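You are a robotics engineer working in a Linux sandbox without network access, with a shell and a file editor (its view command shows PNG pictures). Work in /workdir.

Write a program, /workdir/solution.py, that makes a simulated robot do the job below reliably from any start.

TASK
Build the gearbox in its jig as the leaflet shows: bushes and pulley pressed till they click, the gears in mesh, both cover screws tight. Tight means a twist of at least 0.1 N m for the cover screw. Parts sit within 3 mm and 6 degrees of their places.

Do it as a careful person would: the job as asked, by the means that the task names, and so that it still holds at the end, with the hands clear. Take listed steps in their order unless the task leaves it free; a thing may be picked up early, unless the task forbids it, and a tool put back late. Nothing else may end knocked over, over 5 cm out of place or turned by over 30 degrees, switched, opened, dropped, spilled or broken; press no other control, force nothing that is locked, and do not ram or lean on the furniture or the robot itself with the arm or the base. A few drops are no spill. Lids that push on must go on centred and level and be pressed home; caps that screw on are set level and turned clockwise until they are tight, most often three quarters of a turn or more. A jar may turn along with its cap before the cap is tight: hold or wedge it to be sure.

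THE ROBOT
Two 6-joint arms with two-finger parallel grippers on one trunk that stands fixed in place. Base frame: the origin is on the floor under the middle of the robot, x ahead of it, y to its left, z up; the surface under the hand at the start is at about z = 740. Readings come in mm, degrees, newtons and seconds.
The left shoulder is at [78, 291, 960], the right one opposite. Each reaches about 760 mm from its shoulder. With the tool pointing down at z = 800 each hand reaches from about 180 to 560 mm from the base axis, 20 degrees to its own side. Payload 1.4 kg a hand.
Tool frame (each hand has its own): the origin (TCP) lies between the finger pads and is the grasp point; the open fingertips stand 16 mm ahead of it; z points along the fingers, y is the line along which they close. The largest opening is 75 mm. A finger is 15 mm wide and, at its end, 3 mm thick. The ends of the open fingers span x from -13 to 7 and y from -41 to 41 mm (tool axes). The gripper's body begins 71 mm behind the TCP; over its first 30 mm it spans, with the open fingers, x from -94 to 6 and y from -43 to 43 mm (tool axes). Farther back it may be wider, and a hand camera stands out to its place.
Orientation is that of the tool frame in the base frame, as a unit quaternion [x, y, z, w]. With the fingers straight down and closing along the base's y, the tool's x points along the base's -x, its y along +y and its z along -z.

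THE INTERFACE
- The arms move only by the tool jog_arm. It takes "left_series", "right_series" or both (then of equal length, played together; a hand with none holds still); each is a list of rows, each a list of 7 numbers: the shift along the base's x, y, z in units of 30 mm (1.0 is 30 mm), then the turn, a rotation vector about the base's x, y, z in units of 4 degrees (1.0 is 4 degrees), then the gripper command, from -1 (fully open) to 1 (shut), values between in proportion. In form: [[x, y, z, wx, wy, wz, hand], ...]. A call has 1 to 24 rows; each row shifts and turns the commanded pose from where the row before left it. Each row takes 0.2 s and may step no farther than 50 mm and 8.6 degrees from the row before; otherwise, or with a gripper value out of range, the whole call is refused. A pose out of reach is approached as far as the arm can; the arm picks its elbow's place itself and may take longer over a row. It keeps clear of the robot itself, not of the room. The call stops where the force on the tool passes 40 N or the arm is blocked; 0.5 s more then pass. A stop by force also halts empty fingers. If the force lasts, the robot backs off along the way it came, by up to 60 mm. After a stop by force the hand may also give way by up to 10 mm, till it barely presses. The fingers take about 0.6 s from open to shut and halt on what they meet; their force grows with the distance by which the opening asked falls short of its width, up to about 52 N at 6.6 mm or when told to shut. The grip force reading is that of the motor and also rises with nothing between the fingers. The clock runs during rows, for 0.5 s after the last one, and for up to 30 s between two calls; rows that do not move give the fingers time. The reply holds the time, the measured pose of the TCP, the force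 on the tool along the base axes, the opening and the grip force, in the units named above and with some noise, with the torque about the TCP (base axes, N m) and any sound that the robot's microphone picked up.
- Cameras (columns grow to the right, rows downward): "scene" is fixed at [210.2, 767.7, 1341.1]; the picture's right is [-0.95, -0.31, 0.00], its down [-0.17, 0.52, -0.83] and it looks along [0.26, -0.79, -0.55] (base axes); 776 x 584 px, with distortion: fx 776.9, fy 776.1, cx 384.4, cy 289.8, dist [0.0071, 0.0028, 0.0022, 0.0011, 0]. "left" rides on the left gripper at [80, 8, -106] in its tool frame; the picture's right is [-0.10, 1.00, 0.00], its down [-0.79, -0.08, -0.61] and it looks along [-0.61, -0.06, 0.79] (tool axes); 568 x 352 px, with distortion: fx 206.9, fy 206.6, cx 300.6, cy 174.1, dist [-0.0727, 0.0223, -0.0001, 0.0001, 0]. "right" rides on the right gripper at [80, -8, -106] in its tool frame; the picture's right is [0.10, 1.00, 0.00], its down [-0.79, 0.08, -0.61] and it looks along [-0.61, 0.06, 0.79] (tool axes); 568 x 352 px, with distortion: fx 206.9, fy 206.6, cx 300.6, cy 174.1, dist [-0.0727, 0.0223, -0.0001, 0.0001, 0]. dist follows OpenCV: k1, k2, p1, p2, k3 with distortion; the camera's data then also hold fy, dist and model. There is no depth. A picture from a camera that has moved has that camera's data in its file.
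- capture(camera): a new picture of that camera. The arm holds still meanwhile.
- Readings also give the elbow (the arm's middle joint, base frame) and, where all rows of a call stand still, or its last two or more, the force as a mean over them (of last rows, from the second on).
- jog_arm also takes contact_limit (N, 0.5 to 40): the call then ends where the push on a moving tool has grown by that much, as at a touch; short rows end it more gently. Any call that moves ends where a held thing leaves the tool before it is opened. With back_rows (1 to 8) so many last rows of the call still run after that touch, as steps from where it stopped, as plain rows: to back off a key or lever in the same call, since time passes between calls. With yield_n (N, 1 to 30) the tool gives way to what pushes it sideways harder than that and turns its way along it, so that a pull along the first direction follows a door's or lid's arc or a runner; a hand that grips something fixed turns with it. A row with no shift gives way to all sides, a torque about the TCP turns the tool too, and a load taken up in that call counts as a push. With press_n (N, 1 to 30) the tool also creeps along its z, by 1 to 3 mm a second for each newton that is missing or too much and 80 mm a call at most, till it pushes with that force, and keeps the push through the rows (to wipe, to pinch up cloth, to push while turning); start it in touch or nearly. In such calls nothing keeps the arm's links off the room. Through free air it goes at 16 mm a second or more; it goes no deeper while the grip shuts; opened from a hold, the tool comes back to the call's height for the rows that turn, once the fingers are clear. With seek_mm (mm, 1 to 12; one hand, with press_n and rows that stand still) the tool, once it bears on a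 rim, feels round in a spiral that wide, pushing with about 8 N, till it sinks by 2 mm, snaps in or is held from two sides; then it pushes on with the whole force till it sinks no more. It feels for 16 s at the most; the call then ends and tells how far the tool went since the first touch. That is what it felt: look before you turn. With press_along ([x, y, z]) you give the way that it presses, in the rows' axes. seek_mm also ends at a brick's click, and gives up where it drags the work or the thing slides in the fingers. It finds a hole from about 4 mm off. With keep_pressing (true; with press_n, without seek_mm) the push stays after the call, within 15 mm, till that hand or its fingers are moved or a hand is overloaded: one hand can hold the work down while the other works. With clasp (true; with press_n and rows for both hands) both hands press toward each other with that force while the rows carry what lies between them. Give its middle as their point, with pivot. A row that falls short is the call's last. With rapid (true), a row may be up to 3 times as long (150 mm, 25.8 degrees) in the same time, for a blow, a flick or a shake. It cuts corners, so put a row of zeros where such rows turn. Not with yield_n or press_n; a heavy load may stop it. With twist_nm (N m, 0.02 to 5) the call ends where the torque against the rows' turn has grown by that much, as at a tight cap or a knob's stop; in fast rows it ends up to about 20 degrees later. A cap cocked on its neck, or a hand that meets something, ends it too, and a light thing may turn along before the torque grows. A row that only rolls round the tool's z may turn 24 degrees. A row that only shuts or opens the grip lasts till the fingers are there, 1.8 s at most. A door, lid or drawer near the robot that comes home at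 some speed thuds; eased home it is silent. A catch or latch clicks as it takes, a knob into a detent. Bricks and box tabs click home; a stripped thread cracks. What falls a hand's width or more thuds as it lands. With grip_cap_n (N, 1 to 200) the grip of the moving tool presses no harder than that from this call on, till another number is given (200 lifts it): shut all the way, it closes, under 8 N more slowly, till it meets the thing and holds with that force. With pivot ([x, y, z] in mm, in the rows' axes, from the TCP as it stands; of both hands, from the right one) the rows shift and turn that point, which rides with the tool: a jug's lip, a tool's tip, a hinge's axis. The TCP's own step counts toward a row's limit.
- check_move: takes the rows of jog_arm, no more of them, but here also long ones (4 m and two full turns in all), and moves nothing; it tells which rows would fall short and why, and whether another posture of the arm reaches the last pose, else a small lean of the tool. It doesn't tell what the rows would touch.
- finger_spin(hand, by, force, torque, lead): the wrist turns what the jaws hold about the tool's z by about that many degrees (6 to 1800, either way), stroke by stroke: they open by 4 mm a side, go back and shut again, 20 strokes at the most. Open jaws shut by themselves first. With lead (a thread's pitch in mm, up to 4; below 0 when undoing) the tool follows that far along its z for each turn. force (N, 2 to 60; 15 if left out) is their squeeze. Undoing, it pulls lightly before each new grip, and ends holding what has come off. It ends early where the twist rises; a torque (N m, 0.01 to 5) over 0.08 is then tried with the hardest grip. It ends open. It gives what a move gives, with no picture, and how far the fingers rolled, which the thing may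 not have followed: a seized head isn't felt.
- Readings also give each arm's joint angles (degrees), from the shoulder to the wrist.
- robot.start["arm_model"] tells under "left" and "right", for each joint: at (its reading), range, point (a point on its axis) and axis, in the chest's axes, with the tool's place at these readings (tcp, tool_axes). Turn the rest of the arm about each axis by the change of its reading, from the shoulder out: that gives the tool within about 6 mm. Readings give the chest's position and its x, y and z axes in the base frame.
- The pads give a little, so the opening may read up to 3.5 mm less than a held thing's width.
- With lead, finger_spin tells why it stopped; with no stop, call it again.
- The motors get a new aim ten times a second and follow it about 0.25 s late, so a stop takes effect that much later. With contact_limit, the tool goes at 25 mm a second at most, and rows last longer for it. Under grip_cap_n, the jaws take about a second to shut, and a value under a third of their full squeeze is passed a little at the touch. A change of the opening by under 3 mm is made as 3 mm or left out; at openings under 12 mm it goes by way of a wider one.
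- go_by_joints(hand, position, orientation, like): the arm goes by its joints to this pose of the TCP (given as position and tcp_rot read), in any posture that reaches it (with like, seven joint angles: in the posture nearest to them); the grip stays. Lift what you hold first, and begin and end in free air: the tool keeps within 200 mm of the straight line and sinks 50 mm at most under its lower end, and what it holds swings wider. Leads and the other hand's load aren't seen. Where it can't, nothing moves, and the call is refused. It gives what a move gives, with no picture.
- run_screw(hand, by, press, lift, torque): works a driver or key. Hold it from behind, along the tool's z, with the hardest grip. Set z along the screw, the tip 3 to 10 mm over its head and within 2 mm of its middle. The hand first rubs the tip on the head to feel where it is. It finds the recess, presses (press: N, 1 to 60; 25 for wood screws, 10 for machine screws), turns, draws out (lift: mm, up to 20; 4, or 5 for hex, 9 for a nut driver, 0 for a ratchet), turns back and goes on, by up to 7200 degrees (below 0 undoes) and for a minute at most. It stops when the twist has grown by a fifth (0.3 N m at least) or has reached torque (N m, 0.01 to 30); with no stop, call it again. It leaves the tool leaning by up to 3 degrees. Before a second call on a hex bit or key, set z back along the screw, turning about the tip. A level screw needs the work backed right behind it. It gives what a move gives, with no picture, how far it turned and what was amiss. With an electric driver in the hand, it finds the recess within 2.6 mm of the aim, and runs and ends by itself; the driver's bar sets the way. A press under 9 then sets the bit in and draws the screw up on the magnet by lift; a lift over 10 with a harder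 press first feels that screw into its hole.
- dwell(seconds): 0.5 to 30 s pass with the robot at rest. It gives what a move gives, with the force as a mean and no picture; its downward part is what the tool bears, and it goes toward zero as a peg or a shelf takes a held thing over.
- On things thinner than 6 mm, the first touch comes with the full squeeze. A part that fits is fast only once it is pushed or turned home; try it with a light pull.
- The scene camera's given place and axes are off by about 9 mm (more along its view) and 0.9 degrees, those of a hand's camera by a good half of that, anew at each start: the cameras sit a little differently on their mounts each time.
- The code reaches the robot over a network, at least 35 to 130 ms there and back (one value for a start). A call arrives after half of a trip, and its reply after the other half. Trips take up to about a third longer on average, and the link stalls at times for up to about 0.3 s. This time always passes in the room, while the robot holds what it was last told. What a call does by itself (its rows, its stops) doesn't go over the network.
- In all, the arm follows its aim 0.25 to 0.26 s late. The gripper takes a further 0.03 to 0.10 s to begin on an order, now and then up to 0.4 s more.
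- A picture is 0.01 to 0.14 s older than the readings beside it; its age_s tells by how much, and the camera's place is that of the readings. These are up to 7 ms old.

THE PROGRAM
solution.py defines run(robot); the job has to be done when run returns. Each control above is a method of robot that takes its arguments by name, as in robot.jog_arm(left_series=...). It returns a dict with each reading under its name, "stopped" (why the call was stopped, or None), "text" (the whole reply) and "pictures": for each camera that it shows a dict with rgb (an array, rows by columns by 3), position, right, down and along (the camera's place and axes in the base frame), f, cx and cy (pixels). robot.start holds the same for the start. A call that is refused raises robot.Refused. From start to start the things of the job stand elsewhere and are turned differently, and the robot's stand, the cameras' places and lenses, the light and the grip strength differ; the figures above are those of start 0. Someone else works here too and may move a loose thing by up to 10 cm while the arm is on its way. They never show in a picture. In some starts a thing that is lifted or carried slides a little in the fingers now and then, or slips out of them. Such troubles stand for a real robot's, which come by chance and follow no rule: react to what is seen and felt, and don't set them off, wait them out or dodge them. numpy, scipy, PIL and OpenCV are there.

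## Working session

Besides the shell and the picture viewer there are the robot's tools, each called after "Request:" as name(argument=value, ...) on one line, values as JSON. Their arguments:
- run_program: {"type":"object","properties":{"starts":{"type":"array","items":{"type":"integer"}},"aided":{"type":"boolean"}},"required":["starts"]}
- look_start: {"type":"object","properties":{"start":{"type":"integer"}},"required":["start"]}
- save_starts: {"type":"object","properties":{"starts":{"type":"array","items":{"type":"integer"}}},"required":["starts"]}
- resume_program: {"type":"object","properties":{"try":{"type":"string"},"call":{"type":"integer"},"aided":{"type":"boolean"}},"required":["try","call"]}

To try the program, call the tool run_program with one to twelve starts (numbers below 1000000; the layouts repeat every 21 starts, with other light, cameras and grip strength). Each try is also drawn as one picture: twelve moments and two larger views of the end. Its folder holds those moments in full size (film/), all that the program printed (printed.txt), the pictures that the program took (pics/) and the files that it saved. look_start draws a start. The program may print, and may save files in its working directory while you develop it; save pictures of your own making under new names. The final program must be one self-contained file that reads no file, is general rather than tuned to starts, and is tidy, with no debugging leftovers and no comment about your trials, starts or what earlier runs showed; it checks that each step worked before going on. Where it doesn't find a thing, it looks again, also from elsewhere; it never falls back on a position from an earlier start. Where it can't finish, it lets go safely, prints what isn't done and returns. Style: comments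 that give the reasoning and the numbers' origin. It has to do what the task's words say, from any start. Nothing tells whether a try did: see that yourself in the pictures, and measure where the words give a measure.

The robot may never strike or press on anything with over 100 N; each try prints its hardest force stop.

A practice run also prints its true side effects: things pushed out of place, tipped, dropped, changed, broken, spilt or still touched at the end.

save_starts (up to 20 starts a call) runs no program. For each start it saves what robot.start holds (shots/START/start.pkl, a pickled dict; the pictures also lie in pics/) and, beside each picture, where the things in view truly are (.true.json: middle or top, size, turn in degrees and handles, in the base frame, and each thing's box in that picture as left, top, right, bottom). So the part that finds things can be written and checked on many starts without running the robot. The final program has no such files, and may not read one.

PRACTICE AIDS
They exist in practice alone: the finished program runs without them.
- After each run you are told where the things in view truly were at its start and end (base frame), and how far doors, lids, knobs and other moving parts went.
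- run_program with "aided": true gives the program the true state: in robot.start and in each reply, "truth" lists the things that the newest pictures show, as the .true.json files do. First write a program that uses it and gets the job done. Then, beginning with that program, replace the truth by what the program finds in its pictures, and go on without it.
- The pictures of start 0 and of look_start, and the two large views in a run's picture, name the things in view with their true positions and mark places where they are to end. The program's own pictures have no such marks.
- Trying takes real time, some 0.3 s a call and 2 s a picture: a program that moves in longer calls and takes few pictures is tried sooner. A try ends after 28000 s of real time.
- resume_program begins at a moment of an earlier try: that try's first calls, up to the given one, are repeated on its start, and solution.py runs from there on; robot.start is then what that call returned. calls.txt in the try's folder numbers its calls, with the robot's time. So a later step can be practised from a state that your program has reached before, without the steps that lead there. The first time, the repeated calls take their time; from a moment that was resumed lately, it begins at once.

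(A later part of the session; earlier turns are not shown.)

```bash
cd /workdir; cut -c1-220 src/d_colours.py; cat src/e_vision.py
```

```text
from c_shapes import *
# ---------------------------------------------------------------- colours

# A shade is log(red / green), log(blue / green) and the log of the brightness, each less that of the
# bench in the same picture, which takes out light and colour cast. For each material: the middles and
# spreads of its shades, measured in pictures. Metal mirrors what is near it, and the cover shows what is under it.
SHADES = {
    GREEN: [((0, 0, 0), (0.045, 0.035, 0.2))],
    WHITE: [((0.4, 0.14, 0.66), (0.04, 0.035, 0.16)), ((0.35, 0.12, 0.1), (0.04, 0.04, 0.28))],
    BROWN: [((0.78, -0.15, -0.35), (0.08, 0.08, 0.3))],
    BLACK: [((0.37, 0.21, -0.43), (0.05, 0.04, 0.27)), ((0.3, 0.09, -1.06), (0.12, 0.09, 0.3))],
    BRASS: [((0.3, -0.52, -0.45), (0.11, 0.1, 0.21)), ((0.46, -0.26, 0.29), (0.06, 0.11, 0.28)), ((0.53, -1, -1.12), (0.12, 0.24, 0.3))],
    RED: [((1.6, 0.16, -0.3), (0.28, 0.07, 0.25)), ((1.91, 0.09, -1.16), (0.34, 0.11, 0.29))],
    BLUE: [((-0.07, 0.66, 0.09), (0.08, 0.08, 0.2)), ((-0.26, 0.73, -0.58), (0.13, 0.1, 0.26))],
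    CREAM: [((0.43, 0.04, 0.66), (0.04, 0.03, 0.2)), ((0.42, -0.05, -0.11), (0.05, 0.06, 0.28))],
    STEEL: [((0.38, 0.12, 0.45), (0.04, 0.04, 0.27)), ((0.29, 0.04, -0.11), (0.07, 0.04, 0.2)), ((0.59, -0.03, -0.3), (0.09, 0.05, 0.13))],
    GLASS: [((0.21, 0.18, 0.21), (0.04, 0.03, 0.13)), ((0.11, 0.13, 0.01), (0.035, 0.03, 0.12)), ((0.32, 0.25, 0.1), (0.04, 0.03, 0.2))],
}


def bench_shade(shades):
    """The commonest of a picture's clearly green shades; the walls are a much paler green."""
    some = cv2.blur(shades, (3, 3))[::3, ::3].reshape(-1, 3)
    usual = np.array([-0.38, -0.23, 4.4])
    some = np.vstack([some[(np.abs(some - usual) < (0.19, 0.17, 1.5)).all(1)], usual])
    middle = np.median(some[some[:, 0] <= np.percentile(some[:, 0], 30)], axis=0)
    for _ in range(4):
        middle = np.median(np.vstack([some[(np.abs(some - middle) < (0.06, 0.05, 0.5)).all(1)], middle]), axis=0)
    return middle.astype(np.float32)


def classify(rgb):
    """A picture's colours evened out for finding edges, and how well (0 to 255) each material suits each pixel."""
    logs = np.log(rgb + np.float32(8))                                      # the offset calms the grain in the dark
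    shades = np.dstack([logs[..., 0] - logs[..., 1], logs[..., 2] - logs[..., 1], logs.mean(2)])
    bench = bench_shade(shades)
    planes = cv2.split(shades - bench)
    likely = np.zeros((UNKNOWN + 1, *rgb.shape[:2]), np.float32)
    for material, clusters in SHADES.items():
        for middle, spread in clusters:
            far = sum(((plane - m) / s) ** 2 for plane, m, s in zip(planes, middle, spread))
            likely[material] = np.maximum(likely[material], 1 / (1 + far / 10))
    likely = (255.5 * (likely / likely.max(0)) ** 3).astype(np.uint8)
    colour = np.sqrt(rgb / np.exp(bench[2]), dtype=np.float32)
    return 2 * colour - colour.mean(2, keepdims=True), np.moveaxis(likely, 0, 2)
from c_shapes import *
from d_colours import *
# ---------------------------------------------------------------- pictures and model fitting

class View:
    """One picture with the pose T of its camera (x right, y down, z along the view)."""

    def __init__(self, picture, side=None):
        self.side, self.rgb = side, picture["rgb"]
        self.height, self.width = self.rgb.shape[:2]
        self.focal = np.array([picture["f"], picture.get("fy", picture["f"])])
        self.centre = np.array([picture["cx"], picture["cy"]])
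        self.dist = np.array(picture.get("dist", np.zeros(5)), float)
        axes = np.array([picture["right"], picture["down"], picture["along"]]).T
        self.given = pose(picture["position"], Rotation.from_matrix(axes).as_matrix())
        self.T, self.hands = self.given.copy(), []
        self.colour, self.likely = classify(self.rgb)
        light = (self.rgb / np.float32(255)) ** 2.2
        self.light = 2 * light - light.mean(2, keepdims=True)               # with hue counting double

    @property
    def eye(self):
        return self.T[:3, 3]

    def project(self, points):
        """Pixels of base-frame points; those behind or far beside the lens land far outside."""
        local = (np.atleast_2d(points) - self.eye) @ self.T[:3, :3]
        depth = np.maximum(local[:, 2], 0.4 * norm(local[:, :2]) + 1e-6)
        x, y = local[:, 0] / depth, local[:, 1] / depth
        k1, k2, p1, p2, k3 = self.dist
        rr = x * x + y * y
        gain = 1 + rr * (k1 + rr * (k2 + rr * k3))
        bent = np.stack([x * gain + 2 * p1 * x * y + p2 * (rr + 2 * x * x),
                         y * gain + 2 * p2 * x * y + p1 * (rr + 2 * y * y)], axis=1)
        return bent * self.focal + self.centre

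    def rays(self, pixels):
        flat = (np.atleast_2d(pixels) - self.centre) / self.focal
        flat = cv2.undistortPointsIter(flat[:, None], np.eye(3), self.dist, None, None,
                                       (cv2.TERM_CRITERIA_COUNT, 12, 0))[:, 0]
        return unit(np.c_[flat, np.ones(len(flat))]) @ self.T[:3, :3].T

    def open_to(self, things):
        """A mask of the pixels that none of the things covers."""
        pixels = np.dstack(np.meshgrid(np.arange(1.5, self.width, 4), np.arange(1.5, self.height, 4)))
        free = cast(self.eye, self.rays(pixels.reshape(-1, 2)), things)[2].reshape(pixels.shape[:2]) < 0
        return cv2.erode(cv2.resize(free.astype(np.uint8), None, fx=4, fy=4, interpolation=cv2.INTER_NEAREST), np.ones((7, 7)))

    def cover_up(self, mask, thing):
        """Take a small thing out of such a mask."""
        for solid in thing.solids:
            pixels = self.project(apply(thing.T, solid.corners))
            if self.shows(pixels).any():
                outline = cv2.convexHull(np.rint(pixels).astype(np.int32))
                cv2.fillConvexPoly(mask, outline, 0)
                cv2.polylines(mask, [outline], True, 0, 5)

    def shows(self, pixels, margin=0):
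        return ((pixels >= margin) & (pixels <= np.array([self.width, self.height]) - 1 - margin)).all(-1)

    def slopes(self, points):
        """Pixels per mm that each point moves along the base axes: n x 2 x 3."""
        here = self.project(points)
        return np.stack([(self.project(points + 0.01 * axis) - here) / 0.01 for axis in np.eye(3)], axis=2)


def sample(image, pixels):
    pixels = pixels.astype(np.float32)
    return cv2.remap(image, pixels[..., 0], pixels[..., 1], cv2.INTER_CUBIC, borderMode=cv2.BORDER_REPLICATE)


class Edges:
    """The outline points of some things that a view should show, given all the things there are."""

    def __init__(self, view, things, scene, spacing=2.5):
        self.view = view
        points, tangents, owners, bevels = [np.zeros((0, 3))], [np.zeros((0, 3))], [np.zeros(0, int)], [np.zeros(0)]
        for thing in things:
            eye = apply(inverse(thing.T), view.eye)
            for solid in thing.solids:
                for p, t in solid.outline(eye, lambda at: spacing * norm(at - eye) / view.focal[0]):
                    points.append(apply(thing.T, p))
                    tangents.append(t @ thing.T[:3, :3].T)
                    owners.append(np.full(len(p), scene.index(thing)))
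                    bevels.append(np.full(len(p), solid.bevel))
        points, tangents, owners = np.vstack(points), np.vstack(tangents), np.concatenate(owners)
        pixels = view.project(points)
        keep = view.shows(pixels, 4)
        self.points, self.pixels, self.owners = points[keep], pixels[keep], owners[keep]
        along = unit(view.project(self.points + 0.1 * tangents[keep]) - self.pixels)
        self.normals = along[:, ::-1] * [1, -1]
        self.sides = np.zeros((len(self.points), 2), int)
        if not len(self.points):
            return
        # Probe 1.5 pixels to either side: an edge counts where two materials meet, one of them
        # this thing's, and nothing else stands in front.
        distance = norm(self.points - view.eye)
        wide = 1.5 + 0.5 * np.concatenate(bevels)[keep] * view.focal[0] / distance
        probes = self.pixels + np.array([-wide, wide])[..., None] * self.normals
        depth, material, owner = (a.reshape(2, -1) for a in cast(view.eye, view.rays(probes.reshape(-1, 2)), scene))
        mine = owner == self.owners
        slack = 3 + 0.04 * distance
        hidden = ((depth < distance - np.where(mine, 2.5 * slack, slack)).any(0))
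        self.sides = material.T
        self.keep(mine.any(0) & ~hidden & (material[0] != material[1]))

    def keep(self, which):
        for name in ("points", "pixels", "normals", "sides", "owners"):
            setattr(self, name, getattr(self, name)[which])

    def __len__(self):
        return len(self.points)

    def agreement(self, pixels):
        """How well (0 to 1) the two materials flank each edge, were it at these pixels (... x n x 2)."""
        view, product = self.view, 1.0
        for column, sign in enumerate((-1, 1)):
            u, v = np.moveaxis(np.rint(pixels + sign * 1.8 * self.normals).astype(int), -1, 0)
            u, v = u.clip(0, view.width - 1), v.clip(0, view.height - 1)
            own, rival = (view.likely[v, u, self.sides[:, side]] / 255 for side in (column, 1 - column))
            product = product * np.where(self.sides[:, column] == UNKNOWN, 1 - rival, own * (1 - 0.7 * rival))
        return np.sqrt(product)

    def measure(self, reach):
        """Search `reach` pixels across each edge. Gives the pixels found and their weights."""
        steps = np.arange(-reach - 2, reach + 2.01, 0.5)
        line = self.pixels + steps[:, None, None] * self.normals
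        colour = sample(self.view.colour, line)
        change = norm(colour[2:] - colour[:-2])
        contrast = norm(colour[4:] - colour[:-4])[2:-2]
        fits = self.agreement(line[4:-4])
        score = fits * change[3:-3] / (change[3:-3] + 0.15) * np.exp(-0.3 * (steps[4:-4, None] / reach) ** 2)
        n, best = np.arange(len(self)), score.argmax(0)
        # A lens blurs the light itself, so the edge lies where that, not the picture's value, changes
        # fastest from the one side's colour to the other's.
        light = sample(self.view.light, line)
        # Round steel fades into the bench that it mirrors, so there only the hue marks the edge.
        mirroring = (np.sort(self.sides, axis=1) == (GREEN, STEEL)).all(1)
        light[:, mirroring] /= np.maximum(light[:, mirroring].sum(2, keepdims=True), 1e-3)
        direction = unit(light[best + 7, n] - light[best + 1, n])
        near = np.clip(best + 4 + np.arange(-4, 5)[:, None], 1, len(steps) - 2)
        rate = np.sum((light[near + 1, n] - light[near - 1, n]) * direction, axis=2)
        top = rate[1:-1].argmax(0) + 1
        before, peak, after = rate[top - 1, n], rate[top, n], rate[top + 1, n]
        fine = np.clip(0.5 * (before - after) / np.minimum(before - 2 * peak + after, -1e-6), -1, 1)
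        offset = steps[best + 4] + 0.5 * (top - 4 + fine)
        weight = fits[best, n] * np.clip(contrast[best, n] / 0.25, 0, 1)
        return self.pixels + offset[:, None] * self.normals, np.where(weight > 0.15, weight, 0.0)


EDGE_NOISE = 0.5        # pixels; neighbouring edge points err together, so more than one point's scatter


def edge_rows(edges, found, points, about):
    """Misses in pixels of edge points now at `points`, and their change with a nudge about `about`."""
    miss = np.sum((found - edges.view.project(points)) * edges.normals, axis=1)
    slope = np.einsum("ni,nij->nj", edges.normals, edges.view.slopes(points))
    return miss, np.c_[slope, np.radians(np.cross(points - about, slope))]


def robust(miss, weight, reach):
    return weight / (1 + (miss / (0.25 + 0.17 * reach)) ** 2) ** 2 / EDGE_NOISE ** 2


def searches(start):
    """Search widths in pixels, narrowing from `start`."""
    return [r for r in (20, 12, 7, 4) if r < 1.4 * start] + [2.5, 1.5]


def swing_view(view, landmarks, scene, spread):
    """Turn a view's camera, by up to `spread` degrees each way, to where the landmarks match best."""
    edges = Edges(view, landmarks, scene, 5)
    if len(edges) < 10:
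        return
    rows = np.radians(np.cross((edges.points - view.eye)[:, None], view.slopes(edges.points)))
    steps = np.linspace(-spread, spread, 2 * int(np.ceil(spread / 0.7)) + 1)
    turns = np.array(list(itertools.product(steps, repeat=3)))
    turns = turns[norm(turns) <= 1.1 * spread]
    scores = [edges.agreement(edges.pixels - np.einsum("nij,kj->kni", rows, some)).sum(1) for some in np.array_split(turns, 8)]
    view.T = nudged(view.T, np.r_[0, 0, 0, turns[np.concatenate(scores).argmax()]])


def fit_view(view, landmarks, scene, prior, spread, start=4, nearest=-np.inf):
    """Move a view's camera till the landmarks' outlines match. The camera is expected at `prior`
    with the covariance `spread`; scene() lists all things that may hide the landmarks.

    Gives what the picture alone says (a stiffness and a pull at the pose found) and how many
    of how many edge points match."""
    stiffness = np.linalg.inv(spread)
    seen, matched, expected = np.zeros((6, 6)), 0, 0
    for reach in searches(start):
        edges = Edges(view, landmarks, scene(), 2.5 if reach < 4 else 4)
        edges.keep(edges.points[:, 2] > nearest)
        if len(edges) < 6:
            break
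        found, weight = edges.measure(reach)
        for _ in range(4):
            miss, rows = edge_rows(edges, found, edges.points, view.eye)
            w = robust(miss, weight, reach)
            seen = (rows.T * w) @ rows
            view.T = nudged(view.T, np.linalg.solve(seen + stiffness, stiffness @ step_between(view.T, prior) - (rows.T * w) @ miss))
        matched, expected = int(np.sum((np.abs(miss) < 1) & (weight > 0))), len(edges)
    return seen, stiffness @ step_between(prior, view.T), matched, expected


def seek_thing(thing, sightings, radius, turns=(0,), axes=np.eye(3)):
    """Slide a thing in the plane of the first two `axes`, by up to `radius` mm, and turn it about the
    third by one of `turns`, to where its outline is best flanked by the right colours."""
    steps = np.linspace(-radius, radius, 2 * int(np.ceil(radius / 0.8)) + 1)
    shifts = np.array([(x, y, 0) for x in steps for y in steps if np.hypot(x, y) <= 1.05 * radius]) @ axes.T
    start, middle, best = thing.T, apply(thing.T, thing.middle), -np.inf
    for angle in turns:
        thing.T = pose(middle, turn(angle * axes[:, 2])) @ shifted(start, -middle)
        score = -1e-3 * norm(shifts)
        for view, scene in sightings:
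            edges = Edges(view, [thing], scene, 1.5 if thing.reach < 40 else 5)
            if len(edges) > 3:
                score += edges.agreement(edges.pixels + np.einsum("nij,kj->kni", view.slopes(edges.points), shifts)).sum(1)
        if score.max() > best:
            best, found = score.max(), shifted(thing.T, shifts[score.argmax()])
    thing.T = found


def fit_thing(thing, sightings, spread, start=4):
    """Move a thing till its outline matches in all sightings, each a view and the things it shows.

    spread is the covariance of a nudge from the pose it has now. Gives the new covariance and
    the share of the outline that matches."""
    prior, stiffness = thing.T.copy(), np.linalg.inv(spread)
    normal, matched, expected = stiffness, 0, 0
    for reach in searches(start):
        measured = []
        for view, scene in sightings:
            edges = Edges(view, [thing], scene, 1.5 if thing.reach < 40 else 2.5)
            if len(edges) > 3:
                measured.append((edges, apply(inverse(thing.T), edges.points), *edges.measure(reach)))
        for _ in range(4):
            normal, wish, matched, expected = stiffness, stiffness @ step_between(thing.T, prior), 0, 0
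            for edges, local, found, weight in measured:
                miss, rows = edge_rows(edges, found, apply(thing.T, local), thing.at)
                w = robust(miss, weight, reach) * (0.6 if thing.reach < 40 else 1)
                normal, wish = normal + (rows.T * w) @ rows, wish + (rows.T * w) @ miss
                matched, expected = matched + np.sum((np.abs(miss) < 1) & (weight > 0)), expected + len(edges)
            thing.T = nudged(thing.T, np.linalg.solve(normal, wish))
    return np.linalg.inv(normal), matched / max(expected, 8)


def spread_of(R=np.eye(3), shift=(0, 0, 0), turns=(0, 0, 0), lever=(0, 0, 0)):
    """Covariance of a nudge whose standard deviations are given along the axes R. The turns are
    about a point from which `lever` leads to the pose's origin."""
    axes = np.kron(np.eye(2), R[:3, :3])
    axes[:3, 3:] = np.radians(np.cross(R[:3, :3].T, lever)).T
    return axes @ np.diag(np.maximum(np.r_[shift, turns], 0.01) ** 2) @ axes.T


class Chart:
    """A level grid on which several views are laid. Only what truly stands at the grid's height shows at
    the same place in all of them."""

    STEP = 1.5

    def __init__(self, low, high):
        self.low = np.asarray(low, float)
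        self.points = np.dstack(np.meshgrid(*(np.arange(a, b, self.STEP) for a, b in zip(low, high)), indexing="ij"))

    def shares(self, masks, height, materials):
        """How much each point looks like one of the materials. `masks` maps each view to its usable pixels."""
        points = np.c_[self.points.reshape(-1, 2), np.full(self.points[..., 0].size, TABLE + height)]
        total, weights = 0.0, 0.02
        for view, mask in masks.items():
            pixels = view.project(points).reshape(self.points.shape).astype(np.float32)
            # A view counts by its pixels per square mm there.
            weight = view.focal[0] ** 2 * (view.eye[2] - TABLE) / norm(points - view.eye).reshape(pixels.shape[:2]) ** 3
            weight = weight * cv2.remap(mask, pixels, None, cv2.INTER_NEAREST)
            total = total + weight * cv2.remap(view.likely[..., materials].max(2), pixels, None, cv2.INTER_LINEAR) / 255
            weights = weights + weight
        return total / weights

    def patches(self, shares, thinnest):
        """The points of each connected patch that is at least `thinnest` mm wide, largest first."""
        brush = cv2.getStructuringElement(cv2.MORPH_ELLIPSE, (2 * int(thinnest / self.STEP / 2) + 1,) * 2)
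        count, labels = cv2.connectedComponents(cv2.morphologyEx((shares > 0.5).astype(np.uint8), cv2.MORPH_OPEN, brush))
        return sorted((self.points[labels == n] for n in range(1, count)), key=len, reverse=True)

    def plate(self, view):
        """Where a view shows the jig's white plate with green all round it."""
        masks = {view: np.ones((view.height, view.width), np.uint8)}
        summed = lambda shares, x, y: cv2.boxFilter(shares, -1, (int(y / self.STEP), int(x / self.STEP)), normalize=False)
        plate, green = self.shares(masks, 10, [WHITE, BROWN]), self.shares(masks, 0, [GREEN])
        score = summed(plate - green, 96, 190) * (summed(green, 140, 234) - summed(green, 110, 204))
        return self.points.reshape(-1, 2)[score.argmax()]
```

```bash
cd /workdir; cat src/f_world.py src/g_arm.py
```

```text
from c_shapes import *
# ---------------------------------------------------------------- the kit, the bench and the hands

def fixtures(jig):
    """The bench and what is screwed to it or belongs to the other kit, placed from the jig's middle."""
    plate = [box((-47.7, 47.7), (-94.8, 94.8), (0, 10), WHITE, 1.4)]
    for a in (-1, 1):
        plate.append(box((-18, 18), (a * 72.3, a * 84.5), (10, 17), BROWN, 0.2))
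        for b in (-1, 1):
            plate.append(box((a * 29.8, a * 42), (b * 44, b * 66.1), (10, 17), BROWN, 0.2))
            plate.append(Round(10, 11.7, 3.3, BLACK, at=(a * 40, b * 87)))
    solids = {
        "bench": [box((-238, 500), (-900, 315), (-30, 0), GREEN)],
        "jig": plate,
        "rack": [box((-174.8, -5.2), (-216.8, -183.2), (0, 17.7), BROWN), box((-190, 10), (-210, -190), (0, 4), UNKNOWN)],
        "holder": [box((43.1, 76.9), (-166.9, -133.1), (0, 31.8), BROWN), box((50, 70), (-181, -119), (0, 4), UNKNOWN)],
        "driver": [Round(31, 52, 3, UNKNOWN, at=(60, -150)), Round(48, 112, 13, UNKNOWN, at=(60, -150))],
        "other kit": [box((-175, -45), (-330, -294), (0, 52), UNKNOWN), box((-175, -45), (-398, -362), (0, 46), UNKNOWN),
                      box((-164, -108), (-322, -302), (50, 130), UNKNOWN), box((-75, -53), (-348, -276), (50, 112), UNKNOWN),
                      box((-165, -55), (-390, -370), (40, 106), UNKNOWN), box((-15, 25), (-340, -280), (0, 45), UNKNOWN),
                      box((-200, 40), (-720, -410), (0, 44), UNKNOWN)],
        "leaflets": [Block([(143, -176, 0), (188, 257, 0), (280, -190, 275), (325, 243, 275), (400, -203, 0), (445, 230, 0)], UNKNOWN),
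                     Block([(108, -320, 0), (108, -750, 0), (245, -320, 275), (245, -750, 275), (370, -320, 0), (370, -750, 0)], UNKNOWN)],
    }
    return {name: Thing(name, parts, upright(*jig, TABLE)) for name, parts in solids.items()}


def case_solids():
    ends = [box((s * 58, s * 72), (-29.5, 29.5), (0, 26), BLACK, 2.7) for s in (-1, 1)]
    sides = [box((-72, 72), (s * 25.5, s * 29.5), (0, 26), BLACK, 2.7) for s in (-1, 1)]
    return ends + sides + [box((-60, 60), (-26, 26), (0, 8), BLACK)]


SHAPES = {
    "case": case_solids,
    "cover": lambda: [box((-72, 72), (-29.5, 29.5), (0, 23), GLASS, 2.7)],
    "bush": lambda: [Round(0, 5.5, 5.9, BRASS), Round(5.5, 14, 7.05, BRASS, bevel=0.3)],
    "stepped shaft": lambda: [Round(0, 48, 4, STEEL), Round(48, 60, 3, STEEL)],
    "short shaft": lambda: [Round(0, 46, 4, STEEL)],
    "black shaft": lambda: [Round(0, 66, 4, BLACK)],
    "cream gear": lambda: [Round(0, 7.8, 23.55, CREAM), Round(7.8, 26, 10.2, CREAM)],
    "pinion": lambda: [Round(0, 8.3, 10.3, BRASS), Round(8.3, 26, 6.7, BRASS)],
    "spacer": lambda: [Round(0, 9, 7, RED, bevel=0.3)],
    "blue gear": lambda: [Round(0, 7, 23.55, BLUE), Round(7, 17, 8.1, BLUE)],
    "screw": lambda: [Round(0, 30, 2.4, STEEL), Round(30, 33.3, 4.8, STEEL, bevel=0.8)],
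    "pulley": lambda: [Round(0, 2.5, 16, RED), Round(2.5, 7, 15, RED, 12), Round(7, 11.5, 12, RED, 15), Round(11.5, 14, 16, RED)],
}

# Masses in kg from volume and material; the other parts are too light to matter.
MASSES = {"case": 0.14, "cover": 0.11, "pinion": 0.03, "black shaft": 0.025, "stepped shaft": 0.02, "short shaft": 0.02}

# Cross-sections of a finger in the tool frame, measured in pictures from the other hand: z, the x of
# its front and back edges, and how far the inner and the outer face lie from the pad at these edges.
FINGER = ((16, 4.4, -5.3, 0.15, 2.5, 0.15, 1.7), (13.5, 7.2, -8.3, -0.1, 2.3, -0.1, 1.9), (-11, 7.2, -32.5, 0.5, 6.3, 1.3, 3.8),
          (-34, 7.5, -55, 2.5, 14.6, 3.2, 6.2), (-58, 8, -80, 3, 23, 4, 18))


def camera_mount(side):
    """The hand camera's nominal pose in the tool frame, from the robot's description."""
    mirror = 1 if side == "left" else -1
    along = unit(np.array([-0.609, -0.061 * mirror, 0.791]))
    right = unit(np.cross(along, UP)) * 1.0
    return pose((80, 8 * mirror, -106), np.array([right, np.cross(along, right), along]).T)


def finger_solids(opening, material=UNKNOWN):
    solids = []
    for sign in (-1, 1):
        rings = [[(x, sign * (opening / 2 + y), z) for x, y in zip((front, front, back, back), faces)]
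                 for z, front, back, *faces in FINGER]
        solids += [Block(a + b, material) for a, b in zip(rings, rings[1:])]
    return solids


@functools.cache
def hand_solids(side, opening, whole=True):
    mount = camera_mount(side)
    camera = apply(mount, list(itertools.product((-14, 14), (-14, 14), (-28, -0.5))))
    in_view = finger_solids(opening) + [
        box((-94, 8), (-45, 45), (-101, -66), UNKNOWN),
        box((-84, 9), (-opening / 2 - 26, opening / 2 + 26), (-74, -56), UNKNOWN)]
    behind = [Round(-195, -101, 33, UNKNOWN, at=(-44, 0)), Block(camera, UNKNOWN),
              box((-12, 80), (mount[1, 3] - 8, mount[1, 3] + 8), (-150, -118), UNKNOWN)]
    return in_view + behind if whole else in_view


def surface_points(solids, spacing):
    """Points over the solids' faces and on all their corners; spacing(middle of a solid) says how close."""
    points = []
    for solid in solids:
        step, some = spacing(solid.middle), []
        for a, b, c in solid.corners[ConvexHull(solid.corners).simplices]:
            n = int(np.ceil(max(norm(a - b), norm(b - c), norm(a - c)) / step))
            i, j = np.triu_indices(n + 1)
            some.append(a + np.outer(i, b - a) / n + np.outer(n - j, c - a) / n)
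        some = np.vstack([solid.corners, *some])
        first = np.unique(np.rint(some / (0.8 * step)), axis=0, return_index=True)[1]
        points += [some[first], solid.corners[:8 if len(solid.corners) <= 16 else 0]]
    return np.vstack(points)


def gap_to(points, thing, beyond=60.0):
    """For each point, its distance to the thing's nearest solid (a little less near edges),
    or `beyond` where it is farther than that."""
    gap = np.zeros(len(points)) + beyond
    local = apply(inverse(thing.T), points)
    close = np.flatnonzero(np.maximum(thing.low - local, local - thing.high).max(1) < beyond)
    if len(close):
        local = local[close]
        gap[close] = np.min([gap[close]] + [(local @ s.planes[:, :3].T + s.planes[:, 3]).max(1) for s in thing.solids], axis=0)
    return gap


def lying(x, y, yaw):
    """A screw's pose on the bench, its tip at x, y. It rests on tip and head, so it rises by 5 degrees."""
    return pose((x, y, TABLE + 2.2), turn((0, 0, yaw)) @ turn((0, 85, 0)))


class Part(Thing):
    """A loose part of the kit, and the views that have shown it where it lies now."""

    def __init__(self, name, T):
        super().__init__(name, SHAPES[name](), T)
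        self.skin = surface_points(self.solids, lambda middle: 6 if self.reach > 20 else 4)
        self.oblong = name in ("case", "cover", "screw")
        self.sightings = []

    @property
    def centre(self):
        return apply(self.T, self.middle)
from b_kin import *
from f_world import *
# ---------------------------------------------------------------- the arms

def weight_torque(points, axes, weights):
    """Torque in N m on each joint from weights, each given as (joints that carry it, where, kg)."""
    torque = np.zeros(6)
    for carried_by, at, mass in weights:
        arm = at - points[:carried_by]
        torque[:carried_by] += 9.81e-3 * mass * (arm[:, 0] * axes[:carried_by, 1] - arm[:, 1] * axes[:carried_by, 0])
    return torque


class Calibration:
    """What lies between one arm's readings and its true pose, learnt from its camera's pictures.

    The rows are: joint offsets, sag per N m of weight, play in the gears, a nudge of the arm's base
    and a nudge of the camera on its mount. Sag, play and the base's tilt are what this make of arm
    measures on average; the spreads are how much one arm differs from the next. All is measured
    from the jig, so the base's nudge also takes up the error of the jig's first sighting."""

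    USUAL = np.array([[0, 0.6, 0, 0, 0, 0], [0, 0.04, 0.04, 0.4, 0.85, 0], [0.11, 0.02, 0, 0, 0.06, 0.02],
                      [0, 0, 0, 0, -1.05, 0], [0, 0, 0, 0, 0, 0]])
    SPREAD = np.array([[0.8, 0.8, 0.9, 3, 2.2, 2.8], [1e-3, 0.02, 0.04, 0.1, 0.3, 1e-3], [0.03, 0.01, 0.02, 0.02, 0.03, 0.02],
                       [20, 18, 5, 0.3, 0.45, 0.5], [4, 4, 5.5, 0.45, 0.45, 0.45]])
    # What stays unexplained from picture to picture, and between a finger's outline and its model.
    SCATTER = np.diag([0.45, 0.45, 0.3, 0.06, 0.06, 0.09]) ** 2
    FINGER_SCATTER = np.diag([0.3, 0.3, 0.3, 0.3, 0.3, 0.3]) ** 2

    def __init__(self, side):
        self.side, self.values = side, self.USUAL.copy()
        self.covariance = np.diag(self.SPREAD.ravel() ** 2)
        self.sightings, self.finger_sightings = [], []
        self.load = np.zeros(3), 0.0                # its middle in the tool frame, and its mass

    @property
    def base(self):
        return pose(BASES[self.side] + self.values[3, :3], turn(self.values[3, 3:])) @ pose(-BASES[self.side])

    @property
    def mount(self):
        return nudged(camera_mount(self.side), self.values[4])

    def bends(self, joints, play):
        """The three causes of a joint's error, each per unit of its value."""
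        T, points, axes = forward(self.side, joints)
        # Rough masses of upper arm, forearm, wrist and gripper, and what the gripper carries.
        weights = [(2, (points[1] + points[2]) / 2, 1.5), (3, (points[2] + points[3]) / 2, 1.0),
                   (4, (points[3] + points[4]) / 2, 0.4), (6, apply(T, (-36, 0, -106)), 1.0),
                   (6, apply(T, self.load[0]), self.load[1])]
        return np.array([np.ones(6), weight_torque(points, axes, weights), -play])

    def tool(self, joints, play):
        return self.base @ forward(self.side, joints + np.sum(self.values[:3] * self.bends(joints, play), 0))[0]

    def joints_for(self, T):
        """The joint readings at which the tool truly has the pose T, and their degrees to spare."""
        joints, spare = joints_for(self.side, inverse(self.base) @ T)
        joints = joints - np.sum(self.values[:3] * self.bends(joints, np.zeros(6)), 0)
        return joints, min(spare + 1.5, spare_at(joints))

    def camera(self, joints, play, bends=None):
        """The camera's true pose and its change with each of the thirty values."""
        bends = self.bends(joints, play) if bends is None else bends
        T, points, axes = forward(self.side, joints + np.sum(self.values[:3] * bends, 0))
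        base = self.base
        T, points, axes = base @ T, apply(base, points), axes @ base[:3, :3].T
        camera = T @ self.mount
        by_joint = np.c_[np.radians(np.cross(axes, camera[:3, 3] - points)), axes].T
        by_base = np.eye(6)
        by_base[:3, 3:] = np.radians(np.cross(np.eye(3), camera[:3, 3] - points[0])).T
        return camera, np.hstack([by_joint * b for b in bends] + [by_base, np.kron(np.eye(2), T[:3, :3])])

    def expect(self, joints, play):
        """Where the camera should be, with the covariance of that."""
        camera, slopes = self.camera(joints, play)
        return camera, slopes @ self.covariance @ slopes.T + self.SCATTER

    def saw_bench(self, joints, play, T, stiffness, pull):
        soften = np.linalg.inv(np.eye(6) + stiffness @ self.SCATTER)
        self.sightings.append((joints, self.bends(joints, play), T, soften @ stiffness, soften @ pull))
        # The first pictures are the most varied, the last ones are nearest to the work in hand.
        self.sightings = self.sightings[:24] + self.sightings[24:][-50:]
        self.solve()

    def saw_fingers(self, T, stiffness, pull):
        soften = np.linalg.inv(np.eye(6) + stiffness @ self.FINGER_SCATTER)
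        self.finger_sightings.append((T, soften @ stiffness, soften @ pull))
        self.solve()

    def solve(self):
        for _ in range(3 if len(self.sightings) < 12 else 1):
            normal = np.diag(self.SPREAD.ravel() ** -2.0)
            wish = normal @ (self.USUAL - self.values).ravel()
            terms = [(*self.camera(joints, None, bends), *rest) for joints, bends, *rest in self.sightings]
            terms += [(self.mount, np.eye(30)[24:], *seen) for seen in self.finger_sightings]
            for expected, slopes, T, stiffness, pull in terms:
                miss = step_between(expected, T)
                weight = 1.0 if len(self.sightings) < 8 else 1 / np.sqrt(1 + miss @ stiffness @ miss / 20)
                normal = normal + weight * slopes.T @ stiffness @ slopes
                wish = wish + weight * slopes.T @ (stiffness @ miss + pull)
            self.covariance = np.linalg.inv(normal)
            self.values = self.values + (self.covariance @ wish).reshape(5, 6)


class Arm:
    """One arm: its readings, its true pose, and moves given as true poses."""

    # Degrees by which friction holds each joint behind its command, measured in free air.
    DRAG = np.array([0.13, 0.4, 0.25, 0.3, 0.28, 0.22])
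    # N m for each degree that a joint is held off its command, measured by pressing on the bench.
    STIFFNESS = np.radians([80.0, 80, 80, 10, 10, 10])

    def __init__(self, robot, side):
        self.robot, self.side = robot, side
        self.calibration = Calibration(side)
        self.joints, self.play, self.droop = None, np.zeros(6), np.zeros(6)
        self.held, self.held_at, self.taken_at = None, None, None
        self.heard, self.adrift = [], False
        self.note(robot.start)
        self.command, self.grip = self.read.copy(), 1 - min(self.opening, 75) / 37.5

    def note(self, reply):
        self.reply = reply
        reading = lambda name: reply[f"{self.side}_{name}"]
        self.read = pose(reading("position"), Rotation.from_quat(reading("tcp_rot")).as_matrix())
        self.opening, self.force = reading("opening"), np.array(reply.get(f"{self.side}_mean force", reading("force")))
        self.torque = np.array(reading("ft_torque"))
        self.heard += [line[6:].strip() for line in reply.get("text", "").splitlines() if line.startswith("heard:")]
        joints = joints_for(self.side, self.read)[0]
        if self.joints is not None:
            self.play = np.clip(self.play + (joints - self.joints) / 0.15, -1, 1)
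        self.joints = joints
        self.place(self.calibration.tool(self.joints, self.play))

    def carry(self, part, held_at=None):
        self.held, self.held_at, self.taken_at = part, held_at, held_at
        self.calibration.load = (apply(held_at, part.middle), MASSES.get(part.name, 0.0)) if part else (np.zeros(3), 0.0)

    def place(self, T):
        self.T = T
        if self.held:
            self.held.T = self.T @ self.held_at

    @property
    def at(self):
        return self.T[:3, 3]

    def jog(self, commands, opening=None, rest=0, **options):
        """Send commanded poses, one row each unless it is too long. Gives the last reply."""
        if opening is not None:
            self.grip = 1 - np.clip(opening, 0, 75) / 37.5
        steps, last = [], self.command
        for T in commands:
            step = step_between(last, T)
            count = int(np.ceil(max(norm(step[:3]) / 45, norm(step[3:]) / 8, 1)))
            steps, last = steps + [step / count] * count, T
        steps += [np.zeros(6)] * rest
        for first in range(0, len(steps), 24):
            batch = steps[first:first + 24]
            rows = [[*map(float, step / [30, 30, 30, 4, 4, 4]), float(self.grip)] for step in batch]
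            reply = self.robot.jog_arm(**{f"{self.side}_series": rows}, **options)
            self.note(reply)
            for step in batch:
                self.command = nudged(self.command, step)
            if reply["stopped"] or "out of reach" in reply["text"]:
                self.command, self.adrift = self.read.copy(), True
                if self.held and "left the tool" in reply["text"]:
                    raise Lost(f"the {self.held.name} slipped out of the fingers")
                break
        return reply

    def bias(self, joints):
        """How far the command has to lie from the joints for them to stay where they are."""
        T, points, axes = forward(self.side, joints)
        middle, mass = self.calibration.load
        return self.droop - weight_torque(points, axes, [(6, apply(T, middle), mass)]) / self.STIFFNESS

    def follow(self, path, learn=0.0, **options):
        """Run along a row of joint angles, each command led by the joints' drag and droop.

        In free air, the share `learn` of the miss at the end is put down to droop. After a stop,
        though, the robot has changed its command, and the whole miss tells by how much."""
        commands, last = [], self.joints
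        lead = joints_for(self.side, self.command)[0] - self.joints - self.bias(self.joints)
        for joints in path:
            lead = np.clip(lead + 2 * (joints - last), -self.DRAG, self.DRAG)
            commands.append(forward(self.side, joints + lead + self.bias(joints))[0])
            last = joints
        reply = self.jog(commands, **options)
        if learn and not reply["stopped"]:
            if self.adrift or np.abs(last - self.joints).max() > 2.5:
                self.command, self.adrift = forward(self.side, self.joints + lead + self.bias(self.joints))[0], False
            else:
                self.droop = np.clip(self.droop + learn * (last - self.joints), -1.5, 1.5)
        return reply

    def line(self, T, speed=60.0, **options):
        """Go straight to the true pose T at about `speed` mm a second, slower at both ends."""
        step = step_between(self.T, T)
        rows = max(norm(step[:3]), 3 * norm(step[3:]), 0.1) / (0.2 * speed)
        offset = self.joints - self.calibration.joints_for(self.T)[0]
        shares = eased(rows) if speed > 15 else np.linspace(0, 1, int(np.ceil(rows)) + 1)[1:]
        return self.follow([self.calibration.joints_for(nudged(self.T, step * share))[0] + offset * (1 - share)
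                            for share in shares], **options)

    def settle(self, T, within=0.6, upward=1.0, tries=4):
        """Creep to T in free air till the miss is `within` mm sideways and `upward` mm in height."""
        for _ in range(tries):
            miss = step_between(self.T, T)
            if norm(miss[:2]) < within and abs(miss[2]) < upward and norm(miss[3:]) < 0.8:
                return
            self.line(T, 10 if norm(miss[:3]) < 6 else 40, learn=0.4)

    def push(self, force, at=(0, 0, 12), rows=3, and_back=False, **options):
        """Bear with the tool's point `at` on what is under it, with a force given in base axes, by as much
        command as the soft joints need for it. A plain overshoot would push some 30 degrees aslant."""
        start = joints_for(self.side, self.command)[0]
        T, points, axes = forward(self.side, self.joints)
        bend = np.sum(np.cross(apply(T, at) - points, force) * axes, axis=1) / 1000 / self.STIFFNESS
        shares = np.linspace(0, 1, rows + 1)
        shares = np.r_[shares[1:], 1, shares[-2::-1] if and_back else []]
        return self.jog([forward(self.side, start + bend * share)[0] for share in shares], **options)

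    def set_opening(self, opening, **options):
        return self.jog([], opening, rest=3, **options)


def eased(rows):
    """Shares of a way that would take `rows` rows at full speed, starting and ending gently."""
    speeds = np.r_[0.4, 0.8, np.ones(max(0, int(np.ceil(rows - 2.4)))), 0.7, 0.35, 0.15]
    return np.cumsum(speeds) / speeds.sum()
```

```bash
cd /workdir; cat src/h_cell.py src/i_survey.py
```

```text
from e_vision import *
from g_arm import *
# ---------------------------------------------------------------- the workplace: looking and travelling

class Cell:
    """Both arms and all that is known to stand on the bench."""

    def __init__(self, robot):
        self.robot = robot
        self.arms = {side: Arm(robot, side) for side in SIDES}
        self.fixtures, self.parts = {}, []
        self.landmarks = []                 # things whose pose is sure enough to place a camera by
        self.keep_off = []                  # room that may hold things not yet found
        self.skins = {}

    def tell(self, *words):
        pass

    @property
    def things(self):
        return [*self.fixtures.values(), *self.parts]

    @property
    def jig(self):
        return self.fixtures["jig"].at

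    def obstacles(self, *but):
        return [thing for thing in self.things + self.keep_off if thing not in but]

    def scene(self, view):
        """All that a hand camera's new view may show, with its own hand where it belongs in the picture."""
        arm = self.arms[view.side]
        tool = view.T @ inverse(arm.calibration.mount)
        if arm.held:
            arm.held.T = tool @ arm.held_at
        view.hands = [Thing("hand", hand_solids(arm.side, arm.opening, False), tool), self.body(self.arms[OTHER[view.side]])]
        return self.things + view.hands

    def picture(self, camera):
        return View(self.robot.capture(camera=camera)["pictures"][camera], camera)

    def look(self, arm):
        """Take a picture, find the camera's true pose from it and improve the arm's calibration."""
        view = self.picture(arm.side)
        prior, spread = arm.calibration.expect(arm.joints, arm.play)
        view.joints, view.play, view.matched = arm.joints, arm.play, 0
        doubt = np.sqrt(np.diag(spread))
        doubt = doubt[3:].max() + doubt[:3].max() / 4                   # degrees, for things 230 mm away
        # Where the landmarks are not close to where they should be, they are sought more widely.
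        for wide in (True,) if doubt > 1.2 else (False, True):
            view.T = prior.copy()
            if not arm.calibration.sightings:
                seen_at = Chart(self.jig[:2] - 220, self.jig[:2] + 220).plate(view)
                view.T = shifted(view.T, np.r_[self.jig[:2] - seen_at, 0])
            elif wide:
                swing_view(view, self.landmarks, self.scene(view), np.clip(2.2 * doubt, 2.8, 9))
            stiffness, pull, matched, expected = fit_view(view, self.landmarks, lambda: self.scene(view), prior,
                                                          spread + 8 * wide * Calibration.SCATTER, 12 if wide else 4)
            if matched >= max(80 if wide else 25, 0.62 * expected):
                view.matched = matched
                arm.calibration.saw_bench(arm.joints, arm.play, view.T, stiffness, pull)
                break
            view.T = prior
            if expected < 80:
                break
        self.tell("look", arm.side, view.matched, expected, step_between(prior, view.T), wide, matched)
        arm.place(view.T @ inverse(arm.calibration.mount))
        self.scene(view)
        return view

    def sight_fingers(self, arm, view):
        """Find where the camera sits on the hand, from the empty fingers' outline in a view, if that is clear."""
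        calibration, kept = arm.calibration, view.T
        fingers = [Thing("fingers", finger_solids(75 if arm.opening > 73 else arm.opening, BLACK), pose())]
        prior, spread = calibration.mount, calibration.covariance[24:, 24:] + calibration.FINGER_SCATTER
        view.T = prior.copy()
        if not calibration.finger_sightings:
            swing_view(view, fingers, fingers, 7)
        stiffness, pull, matched, expected = fit_view(view, fingers, lambda: fingers, prior, spread, 7, nearest=-26)
        if matched > 0.6 * expected:
            calibration.saw_fingers(view.T, stiffness, pull)
        view.T = kept
        self.tell("fingers", matched, expected)
        return matched > 0.6 * expected

    def body(self, arm):
        """An arm's hand and forearm as a thing to keep clear of."""
        T, points, _ = forward(arm.side, arm.joints)
        links = apply(inverse(T), np.vstack([np.linspace(points[2], points[3], 4), points[4:5]]))
        return Thing("arm", hand_solids(arm.side, arm.opening) + [box(*[(c - 45, c + 45) for c in p], UNKNOWN) for p in links], arm.T)

    def skin(self, arm, opening):
        """Points on the hand, each with the extra room that it needs: little at the fingertips,
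        whose place is known best."""
        key = arm.side, round(opening)
        if key not in self.skins:
            points = surface_points(hand_solids(*key), lambda middle: 4 if middle[2] > -20 else 8 if middle[2] > -55 else 14)
            self.skins[key] = points, np.interp(points[:, 2], (-70, -10), (5, 0))
        return self.skins[key]

    def clearance(self, arm, T, opening, things, carried=None):
        """The least distance from any of the things to the arm with its tool at T, and to the
        points `carried` (in the tool frame)."""
        points, room = self.skin(arm, opening)
        if carried is not None:
            points, room = np.vstack([points, carried]), np.r_[room, np.zeros(len(carried))]
        joints = forward(arm.side, joints_for(arm.side, T)[0])[1]
        links = np.vstack([np.linspace(joints[2], joints[3], 6), joints[4:5]])
        points, room = np.vstack([apply(T, points), links]), np.r_[room, np.full(len(links), 48.0)]
        return min((gap_to(points, thing, room + 30) - room).min() for thing in things)

    def route(self, arm, T, opening=None, wanted=12.0):
        """Joint angles along a clear way to T, or None. The joints move in step, and in the
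        middle of the way the shoulder lifts and the elbow folds as far as is needed."""
        start, goal = arm.joints, arm.calibration.joints_for(T)[0]
        opening = max(arm.opening, opening or 0)
        things = self.obstacles(arm.held) + [self.body(self.arms[OTHER[arm.side]])]
        carried = apply(arm.held_at, arm.held.skin) if arm.held else None
        tool = lambda joints: arm.calibration.tool(joints, arm.play)
        ends = [self.clearance(arm, tool(joints), opening, things, carried) - 1.5 for joints in (start, goal)]
        share = np.linspace(0, 1, 41)
        for lift, fold, steep in ((0, 0, 1), (4, 0, 2), (8, 2, 2), (14, 5, 2), (14, 5, 5), (22, 10, 3), (22, 10, 7), (32, 20, 4), (32, 20, 9)):
            arch = np.minimum(1, steep * np.sin(np.pi * share))[:, None] * [0, -lift, fold, 0, 0, 0]
            onward = np.clip(0.5 + (share - 0.5) * (1 + 0.05 * (steep - 1)), 0, 1)
            path = start + onward[:, None] * (goal - start) + arch
            poses = [tool(joints) for joints in path]
            steps = np.array([step_between(a, b) for a, b in zip(poses, poses[1:])])
            gone = np.r_[0, np.cumsum(np.maximum(norm(steps[:, :3]), 4.5 * norm(steps[:, 3:])) + 1e-6)]
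            along = lambda mm: np.array([np.interp(mm, gone, column) for column in path.T]).T
            checks = np.arange(8, gone[-1], 12)
            needs = np.minimum(wanted, np.minimum(ends[0] + checks / 5, ends[1] + (gone[-1] - checks) / 5))
            if all(spare_at(joints) > 0 and self.clearance(arm, tool(joints), opening, things, carried) > need
                   for joints, need in zip(along(checks), needs)):
                return along(eased(gone[-1] / 32) * gone[-1])
        return None

    def travel(self, arm, T, opening=None):
        path = self.route(arm, T, opening)
        if path is None and self.park(arm):
            path = self.route(arm, T, opening)
        if path is None:
            raise Failed("no clear way for the arm")
        reply = arm.follow(path, learn=0.15, opening=opening)
        if reply["stopped"]:
            raise Failed(f"the {arm.side} arm was stopped on its way: {reply['stopped']}")

    def viewpoints(self, arm, target, distance, elevation, bearing=None):
        """Tool poses from which the camera sees `target` clear of the fingers, best first: from about
        this distance, this many degrees above the level and, if given, looking in this direction."""
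        mount, radial = arm.calibration.mount, heading(target - BASES[arm.side])
        axes = np.array([tool_axes(radial + yaw, pitch) for yaw in range(-120, 121, 20) for pitch in range(-42, 51, 7)])
        poses, costs = [], []
        for (u, v), far in itertools.product(((0, -0.3), (0, -0.5), (-0.45, -0.35), (0.45, -0.35)), (1, 1.25, 1.6)):
            rays = axes @ mount[:3, :3] @ unit(np.array([u, v, 1]))
            T = np.tile(np.eye(4), (len(axes), 1, 1))
            T[:, :3, :3], T[:, :3, 3] = axes, target - far * distance * rays - axes @ mount[:3, 3]
            joints, spare = joints_for(arm.side, inverse(arm.calibration.base) @ T)
            cost = (np.abs(np.degrees(np.arcsin(-rays[:, 2])) - elevation) / 12 + 4 * (far - 1) + abs(u) + abs(v)
                    + np.abs(joints - arm.joints).max(1) / 70)
            if bearing is not None:
                cost += np.abs(wrap(heading(rays.T) - bearing)) / 20
            poses.append(T)
            costs.append(np.where((spare > 6) & (T[:, 2, 3] > TABLE + 35), cost, np.inf))
        poses, costs = np.vstack(poses), np.concatenate(costs)
        things = self.obstacles(arm.held)
        for number in np.argsort(costs)[:min(250, np.isfinite(costs).sum())]:
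            T = poses[number]
            eye = apply(T, mount[:3, 3])
            blocked = cast(eye, unit(target - eye)[None], self.things)[0][0] < norm(target - eye) - 30
            if not blocked and self.clearance(arm, T, 75, things) > 16 and self.route(arm, T, 75) is not None:
                yield T

    def peer(self, target, distance=150, elevation=60, bearing=None, arm=None):
        """Go and look at a point, with this arm or else the nearer one. None if there is no view of it."""
        nearer = sorted(self.arms.values(), key=lambda arm: norm(target - BASES[arm.side]))
        for arm in [arm] if arm else nearer:
            self.make_room(arm)
            for T in self.viewpoints(arm, target, distance, elevation, bearing):
                self.travel(arm, T, None if arm.held else 75)
                return self.look(arm)
        return None

    def park(self, arm):
        """Out to the arm's own side, above everything on the bench. Tells whether it had to go."""
        joints = np.array([15.0 if arm.side == "left" else -15.0, 0, 95, 72, 0, 0])
        if np.abs(arm.joints - joints).max() < 8:
            return False
        path = self.route(arm, arm.calibration.tool(joints, arm.play))
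        if path is None or arm.follow(path, learn=0.15)["stopped"]:
            raise Failed(f"the {arm.side} arm can't get out of the way")
        return True

    def make_room(self, arm):
        self.park(self.arms[OTHER[arm.side]])
from h_cell import *
# ---------------------------------------------------------------- finding the jig and the parts

# The loose parts in the order in which they are sought, the plainest first: how many there are, their
# materials, the height at which they show best, and their least width and their area at that height.
KIT = {"case": (1, [BLACK], 13, 30, 8500), "cover": (1, [GLASS], 11, 30, 8500), "blue gear": (1, [BLUE], 4, 22, 1740),
       "cream gear": (1, [CREAM], 4, 22, 1740), "pulley": (1, [RED], 7, 15, 800), "spacer": (1, [RED], 4.5, 4, 150),
       "pinion": (1, [BRASS], 5, 9, 330), "bush": (3, [BRASS], 7, 4, 160), "screw": (2, [STEEL, WHITE], 3.5, 3, 180)}
RACK = {"stepped shaft": (-160, -200, 4), "short shaft": (-125, -200, 4), "black shaft": (-90, -200, 4)}
OUR_SIDE = np.array([(-240, -312), (175, 318)])     # from the jig: between the bench's edges, the leaflet and the other kit
MATCH = 0.45                                        # a part's outline matches by 0.6 to 0.9 where it lies, and under 0.3 elsewhere


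class Survey(Cell):
    """Finds the jig, calibrates the arms on it, and finds the parts."""

    def glimpses(self):
        """Pictures that may show the jig, each with the doubt of its camera's pose."""
        scene_doubt, hand_doubt = spread_of(shift=(12, 12, 12), turns=(1, 1, 1)), spread_of(shift=(25, 25, 10), turns=(3, 3, 3))
        yield View(self.robot.start["pictures"]["scene"]), scene_doubt
        for side, y in (("left", 110), ("right", -110)):
            self.make_room(self.arms[side])
            self.travel(self.arms[side], pose((380, y, 1030), tool_axes(0, 25)))
            yield self.picture(side), hand_doubt
            yield self.picture("scene"), scene_doubt

    def find_jig(self):
        for view, spread in self.glimpses():
            found = fixtures(Chart((300, -400), (800, 400)).plate(view))
            landmarks = [found[name] for name in ("jig", "rack", "holder")]
            swing_view(view, landmarks, list(found.values()), 1.4)
            matched, expected = fit_view(view, landmarks, lambda: list(found.values()), view.given, spread, 7)[2:]
            self.tell("jig", found["jig"].at, matched, expected)
            if matched > max(150, 0.5 * expected):
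                self.fixtures, self.landmarks = found, landmarks
                self.parts = [Part(name, pose(self.jig + at)) for name, at in RACK.items()]
                self.keep_off = [Thing("parts", [box(*OUR_SIDE.T, (0, 27), UNKNOWN)], pose(self.jig))]
                return
        raise Failed("the jig is not to be seen")

    def calibrate(self, arm):
        """Look at the jig in unlike postures till the arm's errors are known. Gives the views."""
        self.make_room(arm)
        outward, views, fingers = 1 if arm.side == "left" else -1, [], 0
        # Each: how far to the arm's side of the jig to aim, from how far, the hand's pitch and its yaw from the arm's plane.
        postures = ((0, 320, 10, 0), (40, 250, -10, 0), (60, 220, 25, -50), (0, 200, 25, 50), (20, 190, 0, -100),
                    (0, 180, 40, 0), (-40, 190, -20, 40), (0, 170, 10, 0))
        for number, (aside, distance, pitch, yaw) in enumerate(postures * 2):
            if len(views) >= 7 and number >= len(postures) and fingers >= 2:
                return views
            target = self.jig + (-20, aside * outward, 10)
            for farther, flatter in itertools.product((0, 30, 60), range(0, 41, 8)):
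                R = tool_axes(heading(target - BASES[arm.side]) + yaw * outward, pitch + flatter)
                T = pose(target - R @ (camera_mount(arm.side)[:3, 3] + (distance + farther) * unit(np.array([-0.25, 0, 1]))), R)
                opening = (75, 0)[number % 2]
                if arm.calibration.joints_for(T)[1] > 3 and self.route(arm, T, 75) is not None \
                        and self.clearance(arm, T, 75, self.obstacles()) > (25, 25, 18, 12)[min(len(views), 3)]:
                    self.travel(arm, T, opening)
                    view = self.look(arm)
                    views += [view] * (view.matched > 0)
                    fingers += self.sight_fingers(arm, view)
                    break
        if len(views) < 5 or not fingers:
            raise Failed(f"the {arm.side} camera does not make out the jig and its own fingers")
        return views

    def fit_outline(self, part, sightings, doubt=0.0):
        """Match a part that lies on the bench to its outline in some views, searching `doubt` mm around
        first. Gives the share of the outline that matches."""
        if doubt:
            seek_thing(part, sightings, doubt, np.arange(-3, 4) * 50 / part.reach if part.oblong else (0,))
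        spread = spread_of(shift=(1.5, 1.5, 0), turns=(0, 0, 3 * part.oblong), lever=part.at - part.centre)
        return fit_thing(part, sightings, spread)[1]

    def trials(self, name, patch):
        """The poses in which a part could make this patch on a chart."""
        middle = patch.mean(0)
        yaw = heading(np.linalg.eigh(np.cov(patch.T))[1][:, 1])
        if name == "screw":
            return [lying(*(middle - 19 * circle(np.radians(way))[:2]), way) for way in (yaw, yaw + 180)]
        return [upright(*middle, TABLE, yaw)]

    def search(self, name, chart, masks):
        """The places on a chart where the views show a part of this kind, the best match first."""
        materials, height, thinnest, area = KIT[name][1:]
        found = []
        patches = [patch for patch in chart.patches(chart.shares(masks, height, materials), thinnest)
                   if 0.35 < len(patch) * chart.STEP ** 2 / area < 3]
        for patch in patches[:12]:
            middle = np.r_[patch.mean(0), TABLE + height]
            pixels = {view: view.project(middle)[0] for view in masks}
            views = [view for view, pixel in pixels.items() if view.shows(pixel, 8) and masks[view][int(pixel[1]), int(pixel[0])]]
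            views = sorted(views, key=lambda view: norm(view.eye - middle) / view.focal[0])[:3]
            parts = [Part(name, T) for T in self.trials(name, patch)]
            shares = [self.fit_outline(part, [(view, self.things + view.hands + [part]) for view in views], 9 if part.reach > 40 else 4)
                      for part in parts]
            self.tell("candidate", name, middle, round(len(patch) * chart.STEP ** 2 / area, 2), len(views), np.array(shares))
            found.append((max(shares), parts[np.argmax(shares)]))
        return [part for share, part in sorted(found, key=lambda pair: -pair[0]) if share > MATCH]

    def find_in(self, views, wanted, low, high):
        """Add the parts named in `wanted` that the views show between two corners. Gives the names still wanted."""
        standing = [thing for name, thing in self.fixtures.items() if name != "bench"]
        masks = {view: view.open_to(standing + view.hands) for view in views}
        chart, wanted = Chart(low, high), list(wanted)
        for part, view in itertools.product(self.parts, views):
            view.cover_up(masks[view], part)
        for name in [name for name in KIT if name in wanted]:
            for part in self.search(name, chart, masks):
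                if name in wanted and all(gap_to(part.centre[None], other)[0] > 2 for other in self.parts):
                    wanted.remove(name)
                    self.parts.append(part)
                    for view in views:
                        view.cover_up(masks[view], part)
        return wanted

    def sweep(self, distance, aside):
        """Views that together cover our side of the bench, each turned `aside` from the arm's plane."""
        views = []
        for side, spots in (("left", ((-150, 60), (-150, 220), (50, 220), (100, 60))),
                            ("right", ((-150, -90), (-110, -250), (70, -230), (100, -70)))):
            for spot in spots:
                target = self.jig + (*spot, 0)
                views.append(self.peer(target, distance, 65, heading(target - BASES[side]) + aside, self.arms[side]))
        return [view for view in views if view]

    def find_parts(self, wanted, views=()):
        """Look over the bench, again and from elsewhere if need be, till all the wanted parts are found."""
        views = list(views)
        for distance, aside in ((230, 0), (180, 45), (180, -45)):
            views += self.sweep(distance, aside)
            wanted = self.find_in(views, wanted, *(self.jig[:2] + OUR_SIDE))
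            if not wanted:
                return
            views = []
        raise Failed("not to be found: " + ", ".join(wanted))

    def survey(self):
        self.find_jig()
        views = self.calibrate(self.arms["right"]) + self.calibrate(self.arms["left"])
        for view in views:
            view.T = self.arms[view.side].calibration.expect(view.joints, view.play)[0]
        self.find_parts([name for name, (count, *_) in KIT.items() for _ in range(count)], views)
        self.keep_off = []
```

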